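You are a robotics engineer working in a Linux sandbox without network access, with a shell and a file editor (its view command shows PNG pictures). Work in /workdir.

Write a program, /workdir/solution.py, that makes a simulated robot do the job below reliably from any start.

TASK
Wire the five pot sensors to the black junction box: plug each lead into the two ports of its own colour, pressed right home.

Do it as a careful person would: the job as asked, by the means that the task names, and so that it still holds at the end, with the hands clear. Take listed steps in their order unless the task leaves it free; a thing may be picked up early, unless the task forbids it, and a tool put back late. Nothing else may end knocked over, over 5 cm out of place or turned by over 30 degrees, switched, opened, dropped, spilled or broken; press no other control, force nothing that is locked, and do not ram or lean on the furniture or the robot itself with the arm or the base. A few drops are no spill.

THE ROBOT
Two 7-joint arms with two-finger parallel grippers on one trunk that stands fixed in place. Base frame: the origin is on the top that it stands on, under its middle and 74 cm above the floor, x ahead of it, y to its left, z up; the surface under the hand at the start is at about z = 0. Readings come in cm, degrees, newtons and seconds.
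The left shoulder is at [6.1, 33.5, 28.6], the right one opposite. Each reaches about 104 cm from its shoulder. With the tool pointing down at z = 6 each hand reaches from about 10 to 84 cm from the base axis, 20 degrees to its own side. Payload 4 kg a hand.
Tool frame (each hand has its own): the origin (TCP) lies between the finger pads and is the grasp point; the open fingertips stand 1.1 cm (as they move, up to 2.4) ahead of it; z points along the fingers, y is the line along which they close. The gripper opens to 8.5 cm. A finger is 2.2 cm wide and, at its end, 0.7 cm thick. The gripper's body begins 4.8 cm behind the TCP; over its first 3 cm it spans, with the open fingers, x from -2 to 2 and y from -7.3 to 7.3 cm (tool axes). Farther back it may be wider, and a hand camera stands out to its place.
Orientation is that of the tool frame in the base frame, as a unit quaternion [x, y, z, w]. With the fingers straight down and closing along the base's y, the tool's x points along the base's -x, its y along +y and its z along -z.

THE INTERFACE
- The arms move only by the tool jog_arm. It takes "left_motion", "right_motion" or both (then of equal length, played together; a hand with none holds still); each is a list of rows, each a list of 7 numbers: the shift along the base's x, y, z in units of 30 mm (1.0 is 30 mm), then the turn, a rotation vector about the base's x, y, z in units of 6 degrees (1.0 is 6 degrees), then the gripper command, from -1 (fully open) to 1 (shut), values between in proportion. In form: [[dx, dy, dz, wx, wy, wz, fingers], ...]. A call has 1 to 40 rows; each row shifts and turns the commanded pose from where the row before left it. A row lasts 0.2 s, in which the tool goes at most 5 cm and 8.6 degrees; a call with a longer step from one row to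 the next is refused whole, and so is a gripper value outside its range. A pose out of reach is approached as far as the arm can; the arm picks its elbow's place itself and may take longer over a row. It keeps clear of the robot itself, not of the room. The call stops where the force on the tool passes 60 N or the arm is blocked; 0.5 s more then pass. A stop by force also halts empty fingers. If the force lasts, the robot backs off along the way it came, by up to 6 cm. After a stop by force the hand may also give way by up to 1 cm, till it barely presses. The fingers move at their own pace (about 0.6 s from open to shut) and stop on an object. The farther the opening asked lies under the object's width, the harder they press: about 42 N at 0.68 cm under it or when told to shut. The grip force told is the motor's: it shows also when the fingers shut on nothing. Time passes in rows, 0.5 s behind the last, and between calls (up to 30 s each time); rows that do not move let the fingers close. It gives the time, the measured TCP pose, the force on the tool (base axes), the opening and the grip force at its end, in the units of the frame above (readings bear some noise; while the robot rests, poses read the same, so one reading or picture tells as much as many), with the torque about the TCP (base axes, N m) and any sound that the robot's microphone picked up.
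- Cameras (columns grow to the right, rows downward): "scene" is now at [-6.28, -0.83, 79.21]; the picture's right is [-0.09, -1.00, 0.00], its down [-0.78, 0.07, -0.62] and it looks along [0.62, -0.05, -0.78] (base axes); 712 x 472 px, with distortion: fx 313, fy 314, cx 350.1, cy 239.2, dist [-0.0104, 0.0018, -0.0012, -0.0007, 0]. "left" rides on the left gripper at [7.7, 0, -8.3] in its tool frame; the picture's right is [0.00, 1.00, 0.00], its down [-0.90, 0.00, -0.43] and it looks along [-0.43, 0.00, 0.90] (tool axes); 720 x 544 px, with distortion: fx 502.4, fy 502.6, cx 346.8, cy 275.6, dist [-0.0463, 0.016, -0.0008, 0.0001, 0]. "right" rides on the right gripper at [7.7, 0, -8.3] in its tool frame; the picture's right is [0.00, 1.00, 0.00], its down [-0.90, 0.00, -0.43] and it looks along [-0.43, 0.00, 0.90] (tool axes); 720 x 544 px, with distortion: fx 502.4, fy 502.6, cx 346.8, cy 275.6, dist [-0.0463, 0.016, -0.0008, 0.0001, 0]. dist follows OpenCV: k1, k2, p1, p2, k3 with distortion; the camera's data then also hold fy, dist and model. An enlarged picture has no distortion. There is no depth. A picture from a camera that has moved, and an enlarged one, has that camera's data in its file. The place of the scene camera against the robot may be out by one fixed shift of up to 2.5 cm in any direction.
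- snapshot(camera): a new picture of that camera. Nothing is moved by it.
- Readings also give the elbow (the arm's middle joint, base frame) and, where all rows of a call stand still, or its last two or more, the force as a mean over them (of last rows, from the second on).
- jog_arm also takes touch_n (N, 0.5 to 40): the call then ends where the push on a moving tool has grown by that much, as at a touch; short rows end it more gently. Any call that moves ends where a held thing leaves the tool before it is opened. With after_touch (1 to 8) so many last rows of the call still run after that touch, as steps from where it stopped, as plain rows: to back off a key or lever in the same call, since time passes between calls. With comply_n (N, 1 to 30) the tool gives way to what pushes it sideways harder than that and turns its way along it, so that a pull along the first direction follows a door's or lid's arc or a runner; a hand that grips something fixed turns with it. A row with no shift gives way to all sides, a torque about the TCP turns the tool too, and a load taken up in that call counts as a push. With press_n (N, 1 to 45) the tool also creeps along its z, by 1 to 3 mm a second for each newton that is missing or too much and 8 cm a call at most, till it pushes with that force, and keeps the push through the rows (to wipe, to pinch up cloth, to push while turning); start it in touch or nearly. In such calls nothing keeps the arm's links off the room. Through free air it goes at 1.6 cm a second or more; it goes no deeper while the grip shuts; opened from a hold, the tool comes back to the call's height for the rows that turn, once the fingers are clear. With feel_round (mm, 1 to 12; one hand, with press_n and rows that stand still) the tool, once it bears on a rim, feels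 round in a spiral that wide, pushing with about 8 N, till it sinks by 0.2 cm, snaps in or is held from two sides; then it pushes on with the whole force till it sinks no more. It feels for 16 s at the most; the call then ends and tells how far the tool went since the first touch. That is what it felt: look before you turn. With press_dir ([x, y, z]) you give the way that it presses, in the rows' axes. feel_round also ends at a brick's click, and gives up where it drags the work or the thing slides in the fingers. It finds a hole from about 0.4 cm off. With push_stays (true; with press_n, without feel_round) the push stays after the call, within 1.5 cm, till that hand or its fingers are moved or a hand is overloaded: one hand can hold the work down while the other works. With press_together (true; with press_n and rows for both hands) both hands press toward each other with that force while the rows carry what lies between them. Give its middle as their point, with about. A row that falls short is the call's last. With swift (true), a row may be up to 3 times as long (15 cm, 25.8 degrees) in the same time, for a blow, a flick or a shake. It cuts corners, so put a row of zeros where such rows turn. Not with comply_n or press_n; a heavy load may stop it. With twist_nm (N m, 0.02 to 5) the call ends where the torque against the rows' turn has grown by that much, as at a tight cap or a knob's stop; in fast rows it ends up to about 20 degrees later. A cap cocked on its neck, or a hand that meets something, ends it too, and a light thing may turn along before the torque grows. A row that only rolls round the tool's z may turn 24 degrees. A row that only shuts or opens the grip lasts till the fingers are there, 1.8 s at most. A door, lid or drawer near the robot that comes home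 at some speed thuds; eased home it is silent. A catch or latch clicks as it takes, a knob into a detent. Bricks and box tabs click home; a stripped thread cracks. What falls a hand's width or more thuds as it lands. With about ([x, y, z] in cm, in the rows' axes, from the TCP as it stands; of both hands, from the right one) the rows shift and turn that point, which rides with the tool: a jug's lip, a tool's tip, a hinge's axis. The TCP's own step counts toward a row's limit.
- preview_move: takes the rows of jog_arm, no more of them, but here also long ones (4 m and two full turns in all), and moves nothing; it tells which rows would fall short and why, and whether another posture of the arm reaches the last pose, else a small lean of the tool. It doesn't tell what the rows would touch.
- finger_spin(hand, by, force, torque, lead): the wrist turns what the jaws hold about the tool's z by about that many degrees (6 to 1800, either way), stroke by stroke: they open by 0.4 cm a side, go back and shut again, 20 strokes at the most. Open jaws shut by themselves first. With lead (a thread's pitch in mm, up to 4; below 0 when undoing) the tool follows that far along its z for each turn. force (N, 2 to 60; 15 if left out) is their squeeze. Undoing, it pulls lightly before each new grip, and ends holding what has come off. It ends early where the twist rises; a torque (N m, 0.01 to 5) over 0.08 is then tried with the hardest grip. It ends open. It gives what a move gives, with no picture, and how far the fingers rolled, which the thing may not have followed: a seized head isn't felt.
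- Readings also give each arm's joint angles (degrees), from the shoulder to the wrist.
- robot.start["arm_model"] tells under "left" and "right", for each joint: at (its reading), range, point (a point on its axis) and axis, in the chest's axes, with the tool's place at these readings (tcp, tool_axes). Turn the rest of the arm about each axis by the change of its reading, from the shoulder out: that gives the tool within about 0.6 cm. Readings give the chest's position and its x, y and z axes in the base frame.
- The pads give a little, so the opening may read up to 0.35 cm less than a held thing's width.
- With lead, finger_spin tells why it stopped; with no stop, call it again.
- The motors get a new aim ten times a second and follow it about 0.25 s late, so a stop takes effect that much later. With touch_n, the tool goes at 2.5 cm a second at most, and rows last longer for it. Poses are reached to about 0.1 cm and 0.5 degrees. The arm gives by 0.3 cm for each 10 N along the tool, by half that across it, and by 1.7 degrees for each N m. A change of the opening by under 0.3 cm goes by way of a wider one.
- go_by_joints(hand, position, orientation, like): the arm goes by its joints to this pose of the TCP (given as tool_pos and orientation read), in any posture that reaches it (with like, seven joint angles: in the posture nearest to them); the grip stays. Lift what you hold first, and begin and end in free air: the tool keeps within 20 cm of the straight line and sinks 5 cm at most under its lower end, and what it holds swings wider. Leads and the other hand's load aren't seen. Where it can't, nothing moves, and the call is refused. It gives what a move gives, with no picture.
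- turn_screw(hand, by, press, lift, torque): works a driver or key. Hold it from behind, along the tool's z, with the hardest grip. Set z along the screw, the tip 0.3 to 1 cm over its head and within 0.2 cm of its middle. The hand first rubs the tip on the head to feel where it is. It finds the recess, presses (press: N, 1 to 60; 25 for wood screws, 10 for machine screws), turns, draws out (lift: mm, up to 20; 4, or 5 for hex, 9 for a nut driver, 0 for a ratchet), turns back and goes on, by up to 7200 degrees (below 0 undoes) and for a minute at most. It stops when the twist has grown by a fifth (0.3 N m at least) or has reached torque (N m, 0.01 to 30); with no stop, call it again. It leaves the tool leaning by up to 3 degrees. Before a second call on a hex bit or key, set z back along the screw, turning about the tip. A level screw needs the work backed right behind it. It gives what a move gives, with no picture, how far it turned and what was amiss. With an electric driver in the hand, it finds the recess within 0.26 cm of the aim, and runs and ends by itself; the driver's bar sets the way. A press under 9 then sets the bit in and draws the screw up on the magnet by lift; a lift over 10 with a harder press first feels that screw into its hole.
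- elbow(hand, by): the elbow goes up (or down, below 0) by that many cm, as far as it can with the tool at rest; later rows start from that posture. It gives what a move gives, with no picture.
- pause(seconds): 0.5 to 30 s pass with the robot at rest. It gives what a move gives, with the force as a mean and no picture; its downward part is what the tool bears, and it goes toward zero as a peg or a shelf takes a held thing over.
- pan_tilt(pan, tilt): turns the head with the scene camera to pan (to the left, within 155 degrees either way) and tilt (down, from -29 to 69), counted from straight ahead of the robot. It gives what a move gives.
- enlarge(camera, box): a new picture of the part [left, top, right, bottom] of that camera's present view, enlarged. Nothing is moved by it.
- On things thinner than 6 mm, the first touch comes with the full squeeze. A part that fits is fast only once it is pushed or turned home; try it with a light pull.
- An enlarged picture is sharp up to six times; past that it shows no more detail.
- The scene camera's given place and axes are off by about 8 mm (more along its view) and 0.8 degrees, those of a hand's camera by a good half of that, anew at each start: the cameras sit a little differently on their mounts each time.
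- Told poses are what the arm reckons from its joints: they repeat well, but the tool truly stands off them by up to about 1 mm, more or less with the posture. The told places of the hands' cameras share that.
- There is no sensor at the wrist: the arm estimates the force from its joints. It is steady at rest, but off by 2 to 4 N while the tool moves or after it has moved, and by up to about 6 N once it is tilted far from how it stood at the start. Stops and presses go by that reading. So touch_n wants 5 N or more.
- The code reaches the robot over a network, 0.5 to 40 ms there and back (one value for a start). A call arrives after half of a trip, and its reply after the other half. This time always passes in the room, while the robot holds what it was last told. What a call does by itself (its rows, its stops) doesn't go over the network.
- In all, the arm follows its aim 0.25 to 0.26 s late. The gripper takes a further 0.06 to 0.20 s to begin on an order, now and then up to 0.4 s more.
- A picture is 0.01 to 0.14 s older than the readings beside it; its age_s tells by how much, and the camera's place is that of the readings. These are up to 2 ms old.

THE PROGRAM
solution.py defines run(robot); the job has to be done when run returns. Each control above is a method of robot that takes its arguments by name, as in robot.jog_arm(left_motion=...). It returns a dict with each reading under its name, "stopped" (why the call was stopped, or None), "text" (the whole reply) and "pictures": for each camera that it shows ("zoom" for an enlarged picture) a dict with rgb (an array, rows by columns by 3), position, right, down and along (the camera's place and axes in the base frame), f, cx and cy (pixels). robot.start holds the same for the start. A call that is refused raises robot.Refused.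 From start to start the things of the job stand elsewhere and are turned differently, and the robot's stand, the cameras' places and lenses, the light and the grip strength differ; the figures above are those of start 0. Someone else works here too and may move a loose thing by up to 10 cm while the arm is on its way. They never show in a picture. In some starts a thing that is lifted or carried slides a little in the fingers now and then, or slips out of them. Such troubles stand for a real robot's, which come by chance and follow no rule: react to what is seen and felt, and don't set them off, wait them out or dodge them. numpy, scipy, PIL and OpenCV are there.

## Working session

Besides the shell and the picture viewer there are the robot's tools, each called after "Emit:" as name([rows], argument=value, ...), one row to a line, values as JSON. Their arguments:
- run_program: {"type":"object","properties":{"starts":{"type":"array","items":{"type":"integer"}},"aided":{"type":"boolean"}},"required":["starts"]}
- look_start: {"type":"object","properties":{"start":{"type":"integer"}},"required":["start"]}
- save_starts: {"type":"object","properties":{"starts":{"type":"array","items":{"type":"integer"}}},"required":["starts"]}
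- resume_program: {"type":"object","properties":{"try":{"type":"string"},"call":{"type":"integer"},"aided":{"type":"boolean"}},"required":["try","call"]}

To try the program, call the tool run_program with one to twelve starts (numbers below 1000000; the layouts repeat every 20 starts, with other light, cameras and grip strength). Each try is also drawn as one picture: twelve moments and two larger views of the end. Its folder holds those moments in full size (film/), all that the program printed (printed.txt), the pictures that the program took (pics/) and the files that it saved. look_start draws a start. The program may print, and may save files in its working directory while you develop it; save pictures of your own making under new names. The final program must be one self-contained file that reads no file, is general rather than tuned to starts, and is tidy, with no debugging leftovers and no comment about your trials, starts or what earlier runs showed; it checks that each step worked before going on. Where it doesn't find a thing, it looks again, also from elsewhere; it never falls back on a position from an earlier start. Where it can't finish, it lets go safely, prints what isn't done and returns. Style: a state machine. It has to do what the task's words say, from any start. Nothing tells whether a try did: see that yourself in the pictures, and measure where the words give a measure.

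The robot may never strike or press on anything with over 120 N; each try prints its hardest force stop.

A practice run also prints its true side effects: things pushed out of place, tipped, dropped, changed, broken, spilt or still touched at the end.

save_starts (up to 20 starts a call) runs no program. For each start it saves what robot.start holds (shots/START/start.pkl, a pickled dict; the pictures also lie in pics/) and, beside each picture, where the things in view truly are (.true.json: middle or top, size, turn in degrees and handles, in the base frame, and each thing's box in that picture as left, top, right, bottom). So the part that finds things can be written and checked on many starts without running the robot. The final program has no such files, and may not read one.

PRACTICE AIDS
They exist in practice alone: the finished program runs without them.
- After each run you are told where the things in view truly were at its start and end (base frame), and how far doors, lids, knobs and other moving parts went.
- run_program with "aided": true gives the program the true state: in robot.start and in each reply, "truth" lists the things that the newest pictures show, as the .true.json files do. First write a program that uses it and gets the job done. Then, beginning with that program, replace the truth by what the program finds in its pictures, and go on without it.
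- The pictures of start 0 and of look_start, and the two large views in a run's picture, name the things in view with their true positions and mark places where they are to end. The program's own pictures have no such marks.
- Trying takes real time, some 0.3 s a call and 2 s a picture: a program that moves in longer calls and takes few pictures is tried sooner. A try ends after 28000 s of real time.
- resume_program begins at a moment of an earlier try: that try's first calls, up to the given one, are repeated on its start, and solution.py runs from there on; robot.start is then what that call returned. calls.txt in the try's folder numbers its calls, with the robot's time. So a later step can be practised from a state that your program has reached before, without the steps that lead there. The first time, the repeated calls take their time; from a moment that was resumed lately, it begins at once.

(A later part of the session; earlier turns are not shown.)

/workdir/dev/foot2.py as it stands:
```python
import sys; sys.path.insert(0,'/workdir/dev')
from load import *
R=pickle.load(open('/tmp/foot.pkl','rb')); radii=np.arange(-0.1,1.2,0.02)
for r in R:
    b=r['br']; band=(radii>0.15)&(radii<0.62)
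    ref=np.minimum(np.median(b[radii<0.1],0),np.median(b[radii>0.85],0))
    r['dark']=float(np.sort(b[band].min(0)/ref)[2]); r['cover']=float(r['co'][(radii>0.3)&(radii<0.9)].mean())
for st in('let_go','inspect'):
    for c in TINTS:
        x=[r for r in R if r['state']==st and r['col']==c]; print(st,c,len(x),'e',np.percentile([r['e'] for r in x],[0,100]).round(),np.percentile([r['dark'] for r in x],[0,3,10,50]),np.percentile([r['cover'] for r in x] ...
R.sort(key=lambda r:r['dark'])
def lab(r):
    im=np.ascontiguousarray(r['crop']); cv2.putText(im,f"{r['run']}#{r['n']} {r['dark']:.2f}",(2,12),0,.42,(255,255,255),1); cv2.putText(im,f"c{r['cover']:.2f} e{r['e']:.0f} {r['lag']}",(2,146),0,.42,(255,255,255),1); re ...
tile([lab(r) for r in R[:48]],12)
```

```bash
cd /workdir && cat src/e_plug.py src/f_plan.py
```

```text
# --------------------------------------------------------------------------- plugs in pictures

TINTS = {"red": (0.90, -0.40, -0.50), "yellow": (0.82, 0.70, -1.52), "green": (-0.47, 0.74, -0.27),
         "blue": (-0.76, -0.10, 0.86), "white": (0.0, 0.0, 0.0)}
WOOD_TINT = np.float32([0.24, 0.04, -0.28])
BODY_RADIUS, BOOT_RADIUS, BODY_END, PIN_END, CABLE_WIDTH = 0.73, 0.45, 1.3, 2.3, 0.4


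class Plug(NamedTuple):
    """The middle of a plug's body, and the direction in which its pin points."""
    centre: np.ndarray
    axis: np.ndarray

    @property
    def tip(self):
        return self.centre + PIN_END * self.axis

    def carried(self, pose):
        return Plug(pose[0] + pose[1] @ self.centre, pose[1] @ self.axis)

    def seen_from(self, pose):
        return Plug(pose[1].T @ (self.centre - pose[0]), pose[1].T @ self.axis)


def ramp(values, low, high):
    return np.clip((values - low) / (high - low), 0, 1).astype(np.float32)


class Sight:
    """A view sorted into what has one lead's colour and what is as black as a plug's boot."""

    def __init__(self, view, colour, white):
        self.view, self.colour, self.white = view, colour, white
        self.rgb = cv2.GaussianBlur(view.rgb.astype(np.float32), (0, 0), 0.7)
        hue, bright = tint(self.rgb) - white, self.rgb.max(2)
        level = np.percentile(bright[::8, ::8], 70)
        self.black = 1 - ramp(bright / level, 0.3, 0.55)
        self.wood = 1 - ramp(np.linalg.norm(hue - WOOD_TINT, axis=2), 0.14, 0.22)
        if colour == "white":
            self.coloured = (1 - ramp(np.linalg.norm(hue, axis=2), 0.10, 0.26)) * ramp(bright / level, 0.4, 0.8)
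        else:
            strength = np.linalg.norm(TINTS[colour])
            along = hue @ unit(TINTS[colour])
            across = np.sqrt(np.maximum((hue ** 2).sum(2) - along ** 2, 0))
            if colour == "green":  # light off the table turns it olive
                across = np.maximum(across - 0.4, 0)
            self.coloured = ramp((along - 1.5 * across) / strength ** 2, 0.16, 0.36)

    def add_dull(self):
        """A plug that stands is lit by the table, which dulls its colour, but it stays unlike the wood round it."""
        small = cv2.resize(self.view.rgb, None, fx=0.25, fy=0.25, interpolation=cv2.INTER_AREA)
        ground = cv2.resize(cv2.medianBlur(small, 61), tuple(self.view.size)).astype(np.float32)
        rgb = cv2.GaussianBlur(self.rgb, (0, 0), 1.2)
        hue, wood = tint(rgb) - self.white, tint(ground) - self.white
        if self.colour == "white":
            shade = np.minimum(np.abs(np.log((rgb.max(2) + 1) / (ground.max(2) + 1))), 0.3)
            dull = ramp((wood - hue) @ unit(WOOD_TINT) + 0.12 * shade, 0.04, 0.08) * (1 - self.black)
        else:
            aim = unit(TINTS[self.colour])
            dull = ramp(hue @ aim - np.maximum(wood @ aim, 0), 0.15, 0.28) * (hue @ aim > 0.7 * np.linalg.norm(hue, axis=2))
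            self.black *= 1 - dull
        self.coloured = np.maximum(self.coloured, dull)

    def likeness(self, centres, axes):
        """How much the picture looks like a plug at each of these places: about 1 where it is one."""
        side = unit(np.cross(axes, centres - self.view.position))

        def mean(layer, along, across):
            s, w = np.array([(s, w) for s in along for w in across]).T[:, :, None]
            return self.view.sample(centres[:, None] + s * axes[:, None] + w * side[:, None], layer).mean(1)

        return (0.7 * mean(self.coloured, (-1.05, -0.5, 0, 0.5, 1.05), (-0.5, 0, 0.5))
                - 0.3 * mean(self.coloured, (-1, 0, 1), (-1.05, 1.05))
                - 0.2 * mean(self.coloured, (1.85, -1.9), (-0.55, 0.55))
                + 0.3 * mean(self.black, (-1.75, -2.0), (-0.1, 0.1))
                + 0.1 * mean(self.coloured, (-2.7, -3.0), (0,)))

    def blobs(self, z):
        """Points at height z behind those patches of the colour that are thick enough and lie amid wood."""
        depth = cv2.distanceTransform((self.coloured > 0.5).astype(np.uint8), cv2.DIST_L2, 5)
        rows, columns = np.nonzero((depth > 2) & (depth >= ndimage.maximum_filter(depth, 9)))
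        order = np.argsort(-depth[rows, columns])[:400]
        points = []
        for row, column in zip(rows[order], columns[order]):
            point = self.view.on_level(np.array([column, row]), z)
            if (point is not None and 0.33 < depth[row, column] / self.view.scale(point) < 1.6
                    and all(np.linalg.norm(point - other) > 1.0 for other in points)
                    and self.view.sample(point + 2.6 * ring(24), self.wood).mean() > 0.4):
                points.append(point)
        return points

    def best_near(self, point, axes, offsets):
        centres = np.repeat(point + offsets, len(axes), axis=0)
        axes = np.tile(axes, (len(offsets), 1))
        likeness = self.likeness(centres, axes)
        return float(likeness.max()), Plug(centres[likeness.argmax()], axes[likeness.argmax()])

    def plugs(self, z, axes, wanted, least=0.8):
        """Plugs with their middles at height z and their pins along one of the axes, the likeliest first."""
        offsets = level_grid((-0.75, -0.75), (0.8, 0.8), 0.25, 0).reshape(-1, 3)
        found = [self.best_near(point, axes, offsets) for point in self.blobs(z) if wanted(point)]
        plugs = []
        for likeness, plug in sorted(found, key=lambda option: -option[0]):
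            if (likeness > least and self.view.shows(plug.centre + np.outer([-2.6, 2.6], plug.axis)).all()
                    and all(np.linalg.norm(plug.centre - other.centre) > 1.3 for other in plugs)):
                plugs.append(plug)
        return plugs

    def lying(self, wanted):
        fits = [fit_plug(self, plug, lying_flat) for plug in self.plugs(0.7, ring(36), wanted)]
        return [plug for plug, share in fits if share > 0.45][:2]

    def standing(self, spot):
        """The likeliest plug that points down with its middle near the spot, or None."""
        self.add_dull()
        axes = unit(level_grid((-0.75, -0.75), (0.8, 0.8), 0.15, -1).reshape(-1, 3))
        for plug in self.plugs(spot[2], axes, lambda point: np.linalg.norm(point - spot) < 12, 0.65)[:1]:
            return fit_plug(self, plug, lambda p: [(p.centre[2] - spot[2]) / 0.05, *p.axis[:2] / 0.3])[0]
        return None

    def lag(self, plug):
        """How far behind that place along its axis a plug shows, by the foot of its black boot; None if that is hidden."""
        side = unit(np.cross(plug.axis, plug.centre - self.view.position))
        lags = np.arange(-1.6, 2.5, 0.02)
        foot = plug.centre - np.outer(BODY_END + lags, plug.axis) + BOOT_RADIUS * np.cross(plug.axis, side)
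        strip = foot[:, None] + np.outer((-0.12, 0, 0.12), side)
        bright = np.log(self.view.sample(strip, self.rgb).max(-1) + 8).mean(1)
        coloured = self.view.sample(strip, self.coloured).mean(1)
        places = np.arange(45, len(lags) - 50)
        step = np.array([bright[i - 8:i].mean() - (bright[i + 1:i + 9].mean() + bright[i + 1:i + 25].mean()) / 2
                         for i in places])
        body = np.array([coloured[i - 45:i - 2].mean() for i in places])
        best = np.argmax(step * body)
        lag, boot = float(lags[places[best]]), bright[places[best]:][3:49]
        cut_short = lag > 0.2 and boot.max() > boot[:12].mean() + step[best] / 2
        return lag if step[best] > 0.4 and body[best] > 0.5 and not cut_short else None

    def crowding(self, plug, along, across):
        """How much of the table is covered on both sides of a lying plug, within these two ranges."""
        side = np.cross(plug.axis, UP)
        patch = [plug.centre + s * plug.axis + sign * w * side
                 for s in np.linspace(*along, 13) for w in np.linspace(*across, 9) for sign in (-1, 1)]
        return float(2 * self.view.sample(np.array(patch), np.clip(1 - self.wood - self.black, 0, 1)).mean())

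    def clutter(self, plug):
        """How much else lies where the fingers come down beside a lying plug, or across the plug itself."""
        back = plug.centre + np.outer(np.linspace(-1.1, 1.1, 13), plug.axis) + 0.5 * UP
        return self.crowding(plug, (-1.2, 1.2), (1.1, 2.3)) + 1 - float(self.view.sample(back, self.coloured).mean())

    def free_length(self, plug):
        """How far a lying plug's cable runs before anything lies across it."""
        parts = cv2.connectedComponents((self.coloured > 0.5).astype(np.uint8))[1]
        stub = plug.centre - 3.0 * plug.axis - 0.3 * UP + 0.4 * ring(16)
        columns, rows = np.clip(self.view.project(stub), 0, self.view.size - 1).astype(int).T
        found = parts[rows, columns]
        if not found.any():
            return 0.0
        area = np.sum(parts == np.bincount(found[found > 0]).argmax()) / self.view.scale(plug.centre) ** 2
        return float(area / CABLE_WIDTH)

    def edges(self, plug, reach):
        """Points of the plug's outline, the outline's normals in the picture, and where the edge shows."""
        points, outward, on_boot = outline(plug, self.view.position)
        pixels = self.view.project(points)
        normals = unit(self.view.project(points + 0.05 * outward) - pixels)
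        scale = self.view.scale(plug.centre)
        steps = np.linspace(-1, 1, 61) * (reach + 0.12) * scale
        where = pixels[:, None] + steps[:, None] * normals[:, None]
        profile = np.where(on_boot[:, None], pick_out(self.black, where), pick_out(self.coloured, where))
        width = max(int(round(0.12 * scale / (steps[1] - steps[0]))), 2)
        fall = ndimage.correlate1d(profile, np.r_[np.ones(width), 0, -np.ones(width)] / width, mode="nearest")
        peak = (fall * (1 - 0.3 * np.abs(steps / steps[-1]))).argmax(1)
        clear = (fall[np.arange(len(peak)), peak] > 0.3) & self.view.shows(points)
        fine = steps[peak, None] + np.linspace(-1, 1, 17) * max(0.07 * scale, 3)
        change = (np.diff(pick_out(self.rgb, pixels[:, None] + fine[..., None] * normals[:, None]), axis=1) ** 2).sum(2)
        along = ((fine[:, 1:] + fine[:, :-1]) / 2 * change).sum(1) / (change.sum(1) + 1e-9)
        return points[clear], normals[clear], (pixels + along[:, None] * normals)[clear], len(points)


def outline(plug, eye):
    """Points on a plug's outline as seen from `eye`, their outward directions, and which lie on the boot."""
    ray = plug.centre - eye
    side = unit(np.cross(plug.axis, ray))
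    away = np.cross(side, plug.axis)
    marks = [(s * plug.axis + w * BODY_RADIUS * side, w * side, 0) for s in np.linspace(-1.1, 1.1, 9) for w in (-1, 1)]
    for rim in (BODY_END * plug.axis, -BODY_END * plug.axis):
        faces_camera = (ray + rim) @ rim < 0
        for angle in np.radians((-60, -50, -42, 42, 50, 60) if faces_camera else np.arange(-54, 55, 12)):
            out = np.sin(angle) * side + np.cos(angle) * away * (1 if faces_camera else -1)
            normal = np.cross(np.cross(plug.axis, out), ray)
            marks.append((rim + (BODY_RADIUS - 0.04) * out, unit(normal * np.sign(normal @ rim)), 0))
    marks += [(s * plug.axis + w * (0.645 + 0.15 * s) * side, w * side, 1)
              for s in (-1.75, -1.9, -2.05, -2.2) for w in (-1, 1)]
    offsets, outward, on_boot = map(np.array, zip(*marks))
    return plug.centre + offsets, outward, on_boot


def fit_plug(sight, plug, prior):
    """Fit a plug's outline to a sight. `prior` gives further misfits, in standard deviations.
    Returns the plug and the share of its outline that the sight bears out."""
    for reach in (0.45, 0.25, 0.12):
        points, normals, seen, count = sight.edges(plug, reach)
        square = np.linalg.svd(plug.axis[None])[2][1:]

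        def moved(x):
            R = turn(x[3:] @ square)
            return Plug(plug.centre + x[:3], R @ plug.axis), R

        def gaps(x):
            new, R = moved(x)
            pixels = sight.view.project(new.centre + (points - plug.centre) @ R.T)
            return ((pixels - seen) * normals).sum(1) / sight.view.scale(plug.centre)

        def misfit(x):
            gap = gaps(x) / 0.04
            return np.r_[np.sign(gap) * np.sqrt(np.log1p(gap ** 2)), prior(moved(x)[0]), x / 3]

        x = least_squares(misfit, np.zeros(5), method="lm", max_nfev=120).x
        share = (np.abs(gaps(x)) < 0.09).sum() / count
        plug = moved(x)[0]
    return plug, share


def triangulate(places, plugs):
    """The plug that cameras at these places saw as these plugs; None if it cannot have stood still."""
    centres, axes = map(np.array, zip(*plugs))
    centre, rays = crossing(places, centres), unit(centres - places)
    if np.linalg.norm(np.cross(rays, centre - places), axis=1).max() > 0.25:
        return None
    normals = unit(np.cross(rays, axes))
    return Plug(centre, unit(np.linalg.solve(normals.T @ normals + 0.03 * np.eye(3), axes.mean(0))))


def lying_flat(plug):
    return [(plug.centre[2] - 0.7) / 0.05, plug.axis[2] / 0.03]


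# --------------------------------------------------------------------------- keeping clear

HAND_BALLS = np.array([  # x, y, z in the tool frame, and radius
    [0, 2.0, 1.2, 1.2], [0, -2.0, 1.2, 1.2], [0, 3.0, -2.2, 2.0], [0, -3.0, -2.2, 2.0],
    [0, 4.6, -6.5, 2.2], [0, -4.6, -6.5, 2.2], [-1, 0, -10.5, 4.8], [8.2, 0, -10.4, 2.8],
    [5, 2.2, -16.2, 3.8], [5, -2.2, -16.2, 3.8], [0, 0, -19, 4.6], [0, 0, -25, 4.6], [0, 0, -31, 5.3]])
TRUNK_BALLS = np.array([[-1.0, 0, z, 4.5] for z in range(4, 70, 6)] + [[-6.0, 0, 79, 9.0]])
SWIVELS = (0, 15, -15, 30, -30, 45, -45)
ARCH_HEIGHT, TETHER = 13.0, 34.0


class Trouble(Exception):
    """A step did not come off."""


class Planner(Rig):
    """Moves that keep the arms off the walls beside the table, the table, the board and each other."""

    def __init__(self, robot):
        super().__init__(robot)
        self.walls, self.board, self.clutter = {}, None, 0.0

    def balls(self, hand, q):
        """The arm as a chain of balls: the hand's first, those near the shoulder last."""
        p, R, points, _ = self.arm[hand].chain(q)
        share = np.linspace(0, 1, 7)[1:, None]
        centres = np.vstack([p + HAND_BALLS[:, :3] @ R.T, points[5] + share * (points[3] - points[5]),
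                             points[3] + share * (points[1] - points[3]), points[0]])
        return centres, np.r_[HAND_BALLS[:, 3], [5.0] * 5, [6.0] * 4, [5.5] * 4]

    def gaps(self, hand, q, other):
        """Free space from the arm to the wall on its side, the table, the board, the trunk and the other arm's balls."""
        centres, radii = self.balls(hand, q)
        between = lambda c, r: (np.linalg.norm(centres[:, None] - c, axis=-1) - radii[:, None] - r).min()
        return np.array([(SIDE[hand] * (self.walls[hand] - centres[:, 1]) - radii).min(), (centres[:, 2] - radii).min(),
                         (self.board.distance(centres) - radii).min(),
                         between(TRUNK_BALLS[:, :3], TRUNK_BALLS[:, 3]), between(*other) if other else np.inf])

    def other_balls(self, hand):
        return self.balls(OTHER[hand], self.joints(OTHER[hand]))

    def posture(self, hand, pose, other=None, swivels=SWIVELS):
        """The cost and the angles of the best posture for a pose; the cost is infinite if none is clear."""
        best = (np.inf, None)
        for swivel in swivels:
            q = self.arm[hand].posture(pose, swivel) if abs(swivel) / 15 < best[0] else None
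            if q is None:
                continue
            gaps, margin = self.gaps(hand, q, other), self.arm[hand].margin(q)
            if margin < 4 or np.any(gaps < [0.7, -0.3, 0.3, 0.5, 1.0]):
                continue
            straight_wrist = max(32 - abs(np.degrees(q[5])), 0)
            cost = (abs(swivel) / 15 + max(20 - margin, 0) / 3 + straight_wrist / 3
                    + np.maximum([4, 0, 2, 4, 7] - gaps, 0).sum())
            best = min(best, (cost, q), key=lambda option: option[0])
        return best

    def _leg_cost(self, hand, a, b, other, floor, anchor):
        """Seconds for a move by the joints, plus a charge for passing close to things or pulling a lead taut."""
        degrees = np.degrees(np.abs(b - a).max())
        shares = np.linspace(0, 1, int(degrees / 5) + 3)[:, None]
        postures = a + shares * (b - a)
        gaps = np.array([self.gaps(hand, q, other) for q in postures])
        least = np.minimum([3.0, floor, 3.0, 1.0, 3.0], np.minimum(gaps[0], gaps[-1]) - 0.3)
        path = np.array([self.arm[hand].chain(q)[0] for q in postures])
        excess = np.maximum(least - gaps.min(0), 0).sum()
        if anchor is not None:
            excess += max(np.linalg.norm(path - anchor, axis=1).max() - TETHER, 0)
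        stray = np.linalg.norm(path - path[0] - shares * (path[-1] - path[0]), axis=1).max()
        sag = min(path[0, 2], path[-1, 2]) - path[:, 2].min()
        brushes = np.mean(self.board.distance(path, self.clutter) < 4)
        return 1 + degrees / 20 * (1 + 2 * brushes) + 100 * excess + 3 * max(stray - 15, sag - 3.5, 0)

    def route(self, hand, pose, floor, swivels, anchor):
        """Postures that lead to a pose with the hand at least `floor` over the table on the way."""
        other, start = self.other_balls(hand), self.joints(hand)
        goal = self.posture(hand, pose, other, swivels)[1]
        if goal is None:
            raise Trouble(f"the {hand} hand cannot reach {np.round(pose[0])}")
        best = (self._leg_cost(hand, start, goal, other, floor, anchor), [goal])
        if best[0] > 1.5 + np.degrees(np.abs(goal - start).max()) / 20:
            here, height = self.pose(hand), max(floor + 3, ARCH_HEIGHT + 9)
            home = np.array([33.0, 24.0 * SIDE[hand], max(height, 28)])
            stations = [(np.r_[p[:2], max(p[2], height)], R) for p, R in (here, blend(here, pose, 0.5), pose)]
            stations += [(home, R) for R in (here[1], pose[1])]
            first, middle, last, home_first, home_last = [self.posture(hand, s, other)[1] for s in stations]
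            for vias in ([first], [middle], [last], [home_first], [home_last], [first, last], [first, middle, last],
                         [first, home_last], [home_first, last], [home_first, home_last]):
                if all(q is not None for q in vias):
                    way = [start, *vias, goal]
                    cost = sum(self._leg_cost(hand, a, b, other, floor, anchor) for a, b in zip(way, way[1:]))
                    best = min(best, (cost, way[1:]), key=lambda option: option[0])
        if best[0] > 150:
            raise Trouble(f"the {hand} hand has no clear way to {np.round(pose[0])}")
        return best[1]

    def glide(self, ways, **options):
        """Like `move`, but it has to arrive."""
        for _ in range(2):
            stopped = self.move(ways, **options)
            if stopped:
                raise Trouble(f"the move was stopped: {stopped}")
            ways = {hand: poses[-1:] for hand, poses in ways.items()
                    if np.linalg.norm(self.pose(hand)[0] - poses[-1][0]) > 1.0}
            if not ways:
                return
        raise Trouble(f"the {' and the '.join(ways)} hand fell short")

    def tuck_elbow(self, hand):
        """jog_arm lets the elbow drift outward, toward the wall: bring it up again."""
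        arm, pose, other, way = self.arm[hand], self.pose(hand), self.other_balls(hand), []
        least = min(8, arm.margin(self.joints(hand)))
        for q in arm.untwisting(self.joints(hand)):
            if arm.margin(q) < least or self.gaps(hand, q, other)[3:].min() < 4:
                break
            way.append(q)
        for q in way[:5:-12][::-1]:
            stopped = self.go_by_joints(hand, pose, q)
            if stopped:
                raise Trouble(f"the {hand} elbow was stopped: {stopped}")

    def swing(self, pivot, *goals, speed=18.0):
        """Take both hands through their goals, one on arcs round the other, so that a lead between them stays
        stretched: a slack one would hook over a gripper."""
        other, ways = OTHER[pivot], {hand: [] for hand in HANDS}
        for start, goal in zip(({hand: self.pose(hand) for hand in HANDS}, *goals), goals):
            first, last = (poses[other][0] - poses[pivot][0] for poses in (start, goal))
            for s in np.linspace(0, 1, 7)[1:]:
                span = (1 - s) * np.linalg.norm(first) + s * np.linalg.norm(last)
                chord = span * unit((1 - s) * unit(first) + s * unit(last))
                ways[pivot].append(blend(start[pivot], goal[pivot], s))
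                ways[other].append((ways[pivot][-1][0] + chord, blend(start[other], goal[other], s)[1]))
        self.glide(ways, speed=speed)

    def facing(self, hand, position, azimuth):
        """The pose with the fingers straight down and as near that heading as the last joint allows."""
        limit = bearing(position - self.arm[hand].points[1]) - 38
        return position, slant(min(wrapped(azimuth), limit), 0)

    def travel(self, hand, pose, floor=8.0, swivels=SWIVELS, anchor=None, near=(8, 15)):
        """Go to a pose in a sound posture; `anchor` is where the far end of a lead in this hand is fixed.
        Within the centimetres and degrees of `near` the tool goes straight."""
        here = self.pose(hand)
        if np.linalg.norm(pose[0] - here[0]) < near[0] and np.linalg.norm(rotvec(pose[1] @ here[1].T)) < np.radians(near[1]):
            return self.glide({hand: [pose]})
        route = self.route(hand, pose, floor, swivels, anchor)
        for q in route:
            station = pose if q is route[-1] else self.arm[hand].chain(q)[:2]
            try:
                stopped = self.go_by_joints(hand, station, q)
            except self.robot.Refused:
                stopped = self.move({hand: [station]})
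            if stopped:
                raise Trouble(f"the {hand} hand was stopped: {stopped}")
```

```bash
cd /workdir && sed -n 480,528p src/h_job.py; cd dev; python foot2.py; cat s.sh; cat zs.py | head -30; grep -l "regrip" /workdir/runs/0[12]*_start*/dbg.txt | tr '\n' ' '
```

```text
        else:
            away = clear + (SPAN + 2) * apart, hang[1]
        rig.swing(taker, {taker: (clear, slant(azimuth - 10, 15)), giver: away})
        rig.tuck_elbow("right")
        return self.decide

    def check_grip(self, hand):
        if not self.holds_plug(hand):
            raise Trouble(f"the {hand} hand does not hold the plug alone")

    def take(self, hand, plug):
        """Shut the fingers on a plug; they centre it and square it up between them."""
        self.rig.set_fingers(hand, 0)
        self.check_grip(hand)
        centre, axis = plug.seen_from(self.rig.pose(hand))
        self.held[hand] = Plug(centre * [1, 0, 1], unit(axis * [1, 0, 1]))

    def lay_down(self):
        """The hand with the poorer grip lays its plug between the stands, to take it anew from its own."""
        rig = self.rig
        hand = max(HANDS, key=lambda h: angle_between(self.held[h].axis, SLANT_GRIP.axis))
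        keeper, spot = OTHER[hand], np.mean([spot for spot, _ in self.stands.values()], axis=0)
        toward = 85 * SIDE[keeper]
        down = resting_pose(self.held[hand], spot, cable_toward(self.held[hand], toward))
        aside = rig.facing(keeper, spot + SPAN * heading(toward) + 14 * UP, toward + 180)
        rig.swing(keeper, {hand: raised(down, 10), keeper: raised(aside, 3)})
        rig.glide({hand: [down], keeper: [aside]}, speed=8)
        self.held[hand] = None
        rig.set_fingers(hand, TAKE_OPENING)
        rig.glide({hand: [raised(down, 7), (down[0] + [0, 4 * SIDE[hand], 14], down[1])]})
        return self.decide

    def port_pose(self, hand, offset):
        """The pose that has the tip of the hand's plug at that offset from its port."""
        return pose_for(self.held[hand] or SLANT_GRIP, upright(self.port(hand) + offset), self.azimuth)

    def gate_pose(self, hand):
        return self.port_pose(hand, self.gate(hand, self.azimuth))

    def lookout(self, hand):
        """The pose, clear of the arches, from which the hand looks at the board and goes down to its gate."""
        board = self.rig.board
        if hand == "right":
            return raised(self.gate_pose(hand), 11)
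        return board.origin + board.axes @ [9, 19, 31], slant(max(board.yaw - 90, -100), 20)

    def following(self, pose, offset):
        """Goals for both hands: the left at that pose, the right with the lead's other plug a span away."""
        return {"left": pose, "right": self.rig.facing("right", pose[0] + (SPAN - 2) * unit(offset), 15)}
let_go red 44 e [26. 46.] [0.26 0.4  0.49 0.88] [0.   0.22 0.33 1.  ]
let_go yellow 44 e [25. 34.] [0.2  0.81 0.83 0.95] [0.5  0.99 1.   1.  ]
let_go green 44 e [30. 35.] [0.46 0.49 0.57 0.75] [1. 1. 1. 1.]
let_go blue 44 e [25. 35.] [0.29 0.57 0.62 0.82] [0.21 1.   1.   1.  ]
let_go white 46 e [26. 35.] [0.52 0.64 0.72 0.92] [0.14 0.3  0.64 0.86]
inspect red 61 e [39. 46.] [0.39 0.5  0.75 0.96] [0. 1. 1. 1.]
inspect yellow 58 e [41. 50.] [0.03 0.41 0.85 1.02] [0.43 0.8  1.   1.  ]
inspect green 65 e [36. 53.] [0.35 0.54 0.65 0.88] [0.   0.25 1.   1.  ]
inspect blue 57 e [41. 53.] [0.4  0.42 0.61 0.99] [0.13 1.   1.   1.  ]
inspect white 64 e [41. 51.] [0.49 0.64 0.76 1.  ] [0.16 0.39 0.47 0.72]
#!/bin/bash
# s.sh RUNPREFIX : troubles only, per start
for d in /workdir/runs/$1*; do echo "${d##*/} $(grep -o ' t=[0-9.]*' $d/dbg.txt | tail -1) rocks=$(grep -c '^-- rock' $d/dbg.txt) sweeps=$(grep -c '^-- sweep' $d/dbg.txt) looks=$(grep -c '^-- free_plug' $d/dbg.txt) ho=$(grep -c '^== .* hand_over' $d/dbg.txt) | $(tail -1 $d/printed.txt | cut -c1-120)"
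awk '/^#/{n=$1} /^== /{c=$2; s=$3; if(s~/search|regrip|set_down/) print "  ",n,c,s} /^\*\*|track_board.*True/{print "  ",n,c,$0} /leant|thud|heard: pop|out of reach/{sub(/jog_arm.*!!/,"");sub(/go_by.*!!/,"");print "  ",$0}' $d/dbg.txt | sed 's/raised Trouble//; s/the move was stopped: //; s/; the commanded.*//; s/TRUTH.*//' | cut -c1-${W:-130} | head -${N:-8}; done
import sys,pickle,glob,numpy as np
for d in sorted(glob.glob(f'/workdir/runs/{sys.argv[1]}*')):
    s,L=pickle.load(open(d+'/log.pkl','rb')); seen={}; out=[]
    bar=[p for p in s['truth'] if p['name']=='sensor bar'][0]; a=np.radians(bar['yaw']-90)
    for n,(c,k,r) in enumerate(L,1):
        if r.get('truth') and r.get('pictures'):
            for p in r['truth']:
                if p['name'].endswith('plug') and 5<p['centre'][2]<5.8:
                    u=(np.array(p['centre'][:2])-bar['centre'][:2])@[np.cos(a),np.sin(a)]
                    if not(abs(u+1.87)<.7 or abs(u-7.04)<.7): continue
                    key=p['name'][0]+('B' if u>3 else 'S'); v=(round(p['centre'][2]-(5.1 if u>3 else 5.3),1),p.get('tilt'))
                    if (v[0]>.15 or v[1]>5) and seen.get(key)!=v: out.append(f"{key}#{n}:{v[0]}/{v[1]}")
                    seen[key]=v
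    print(d[-3:],' '.join(out)[:200],'| end tilts',[v[1] for v in seen.values()])
/workdir/runs/021_start167/dbg.txt /workdir/runs/021_start170/dbg.txt /workdir/runs/021_start172/dbg.txt /workdir/runs/026_start204/dbg.txt /workdir/runs/026_start206/dbg.txt /workdir/runs/026_start207/dbg.txt /workdir/runs/026_start215/dbg.txt /workdir/runs/027_start224/dbg.txt /workdir/runs/027_start225/dbg.txt 
```

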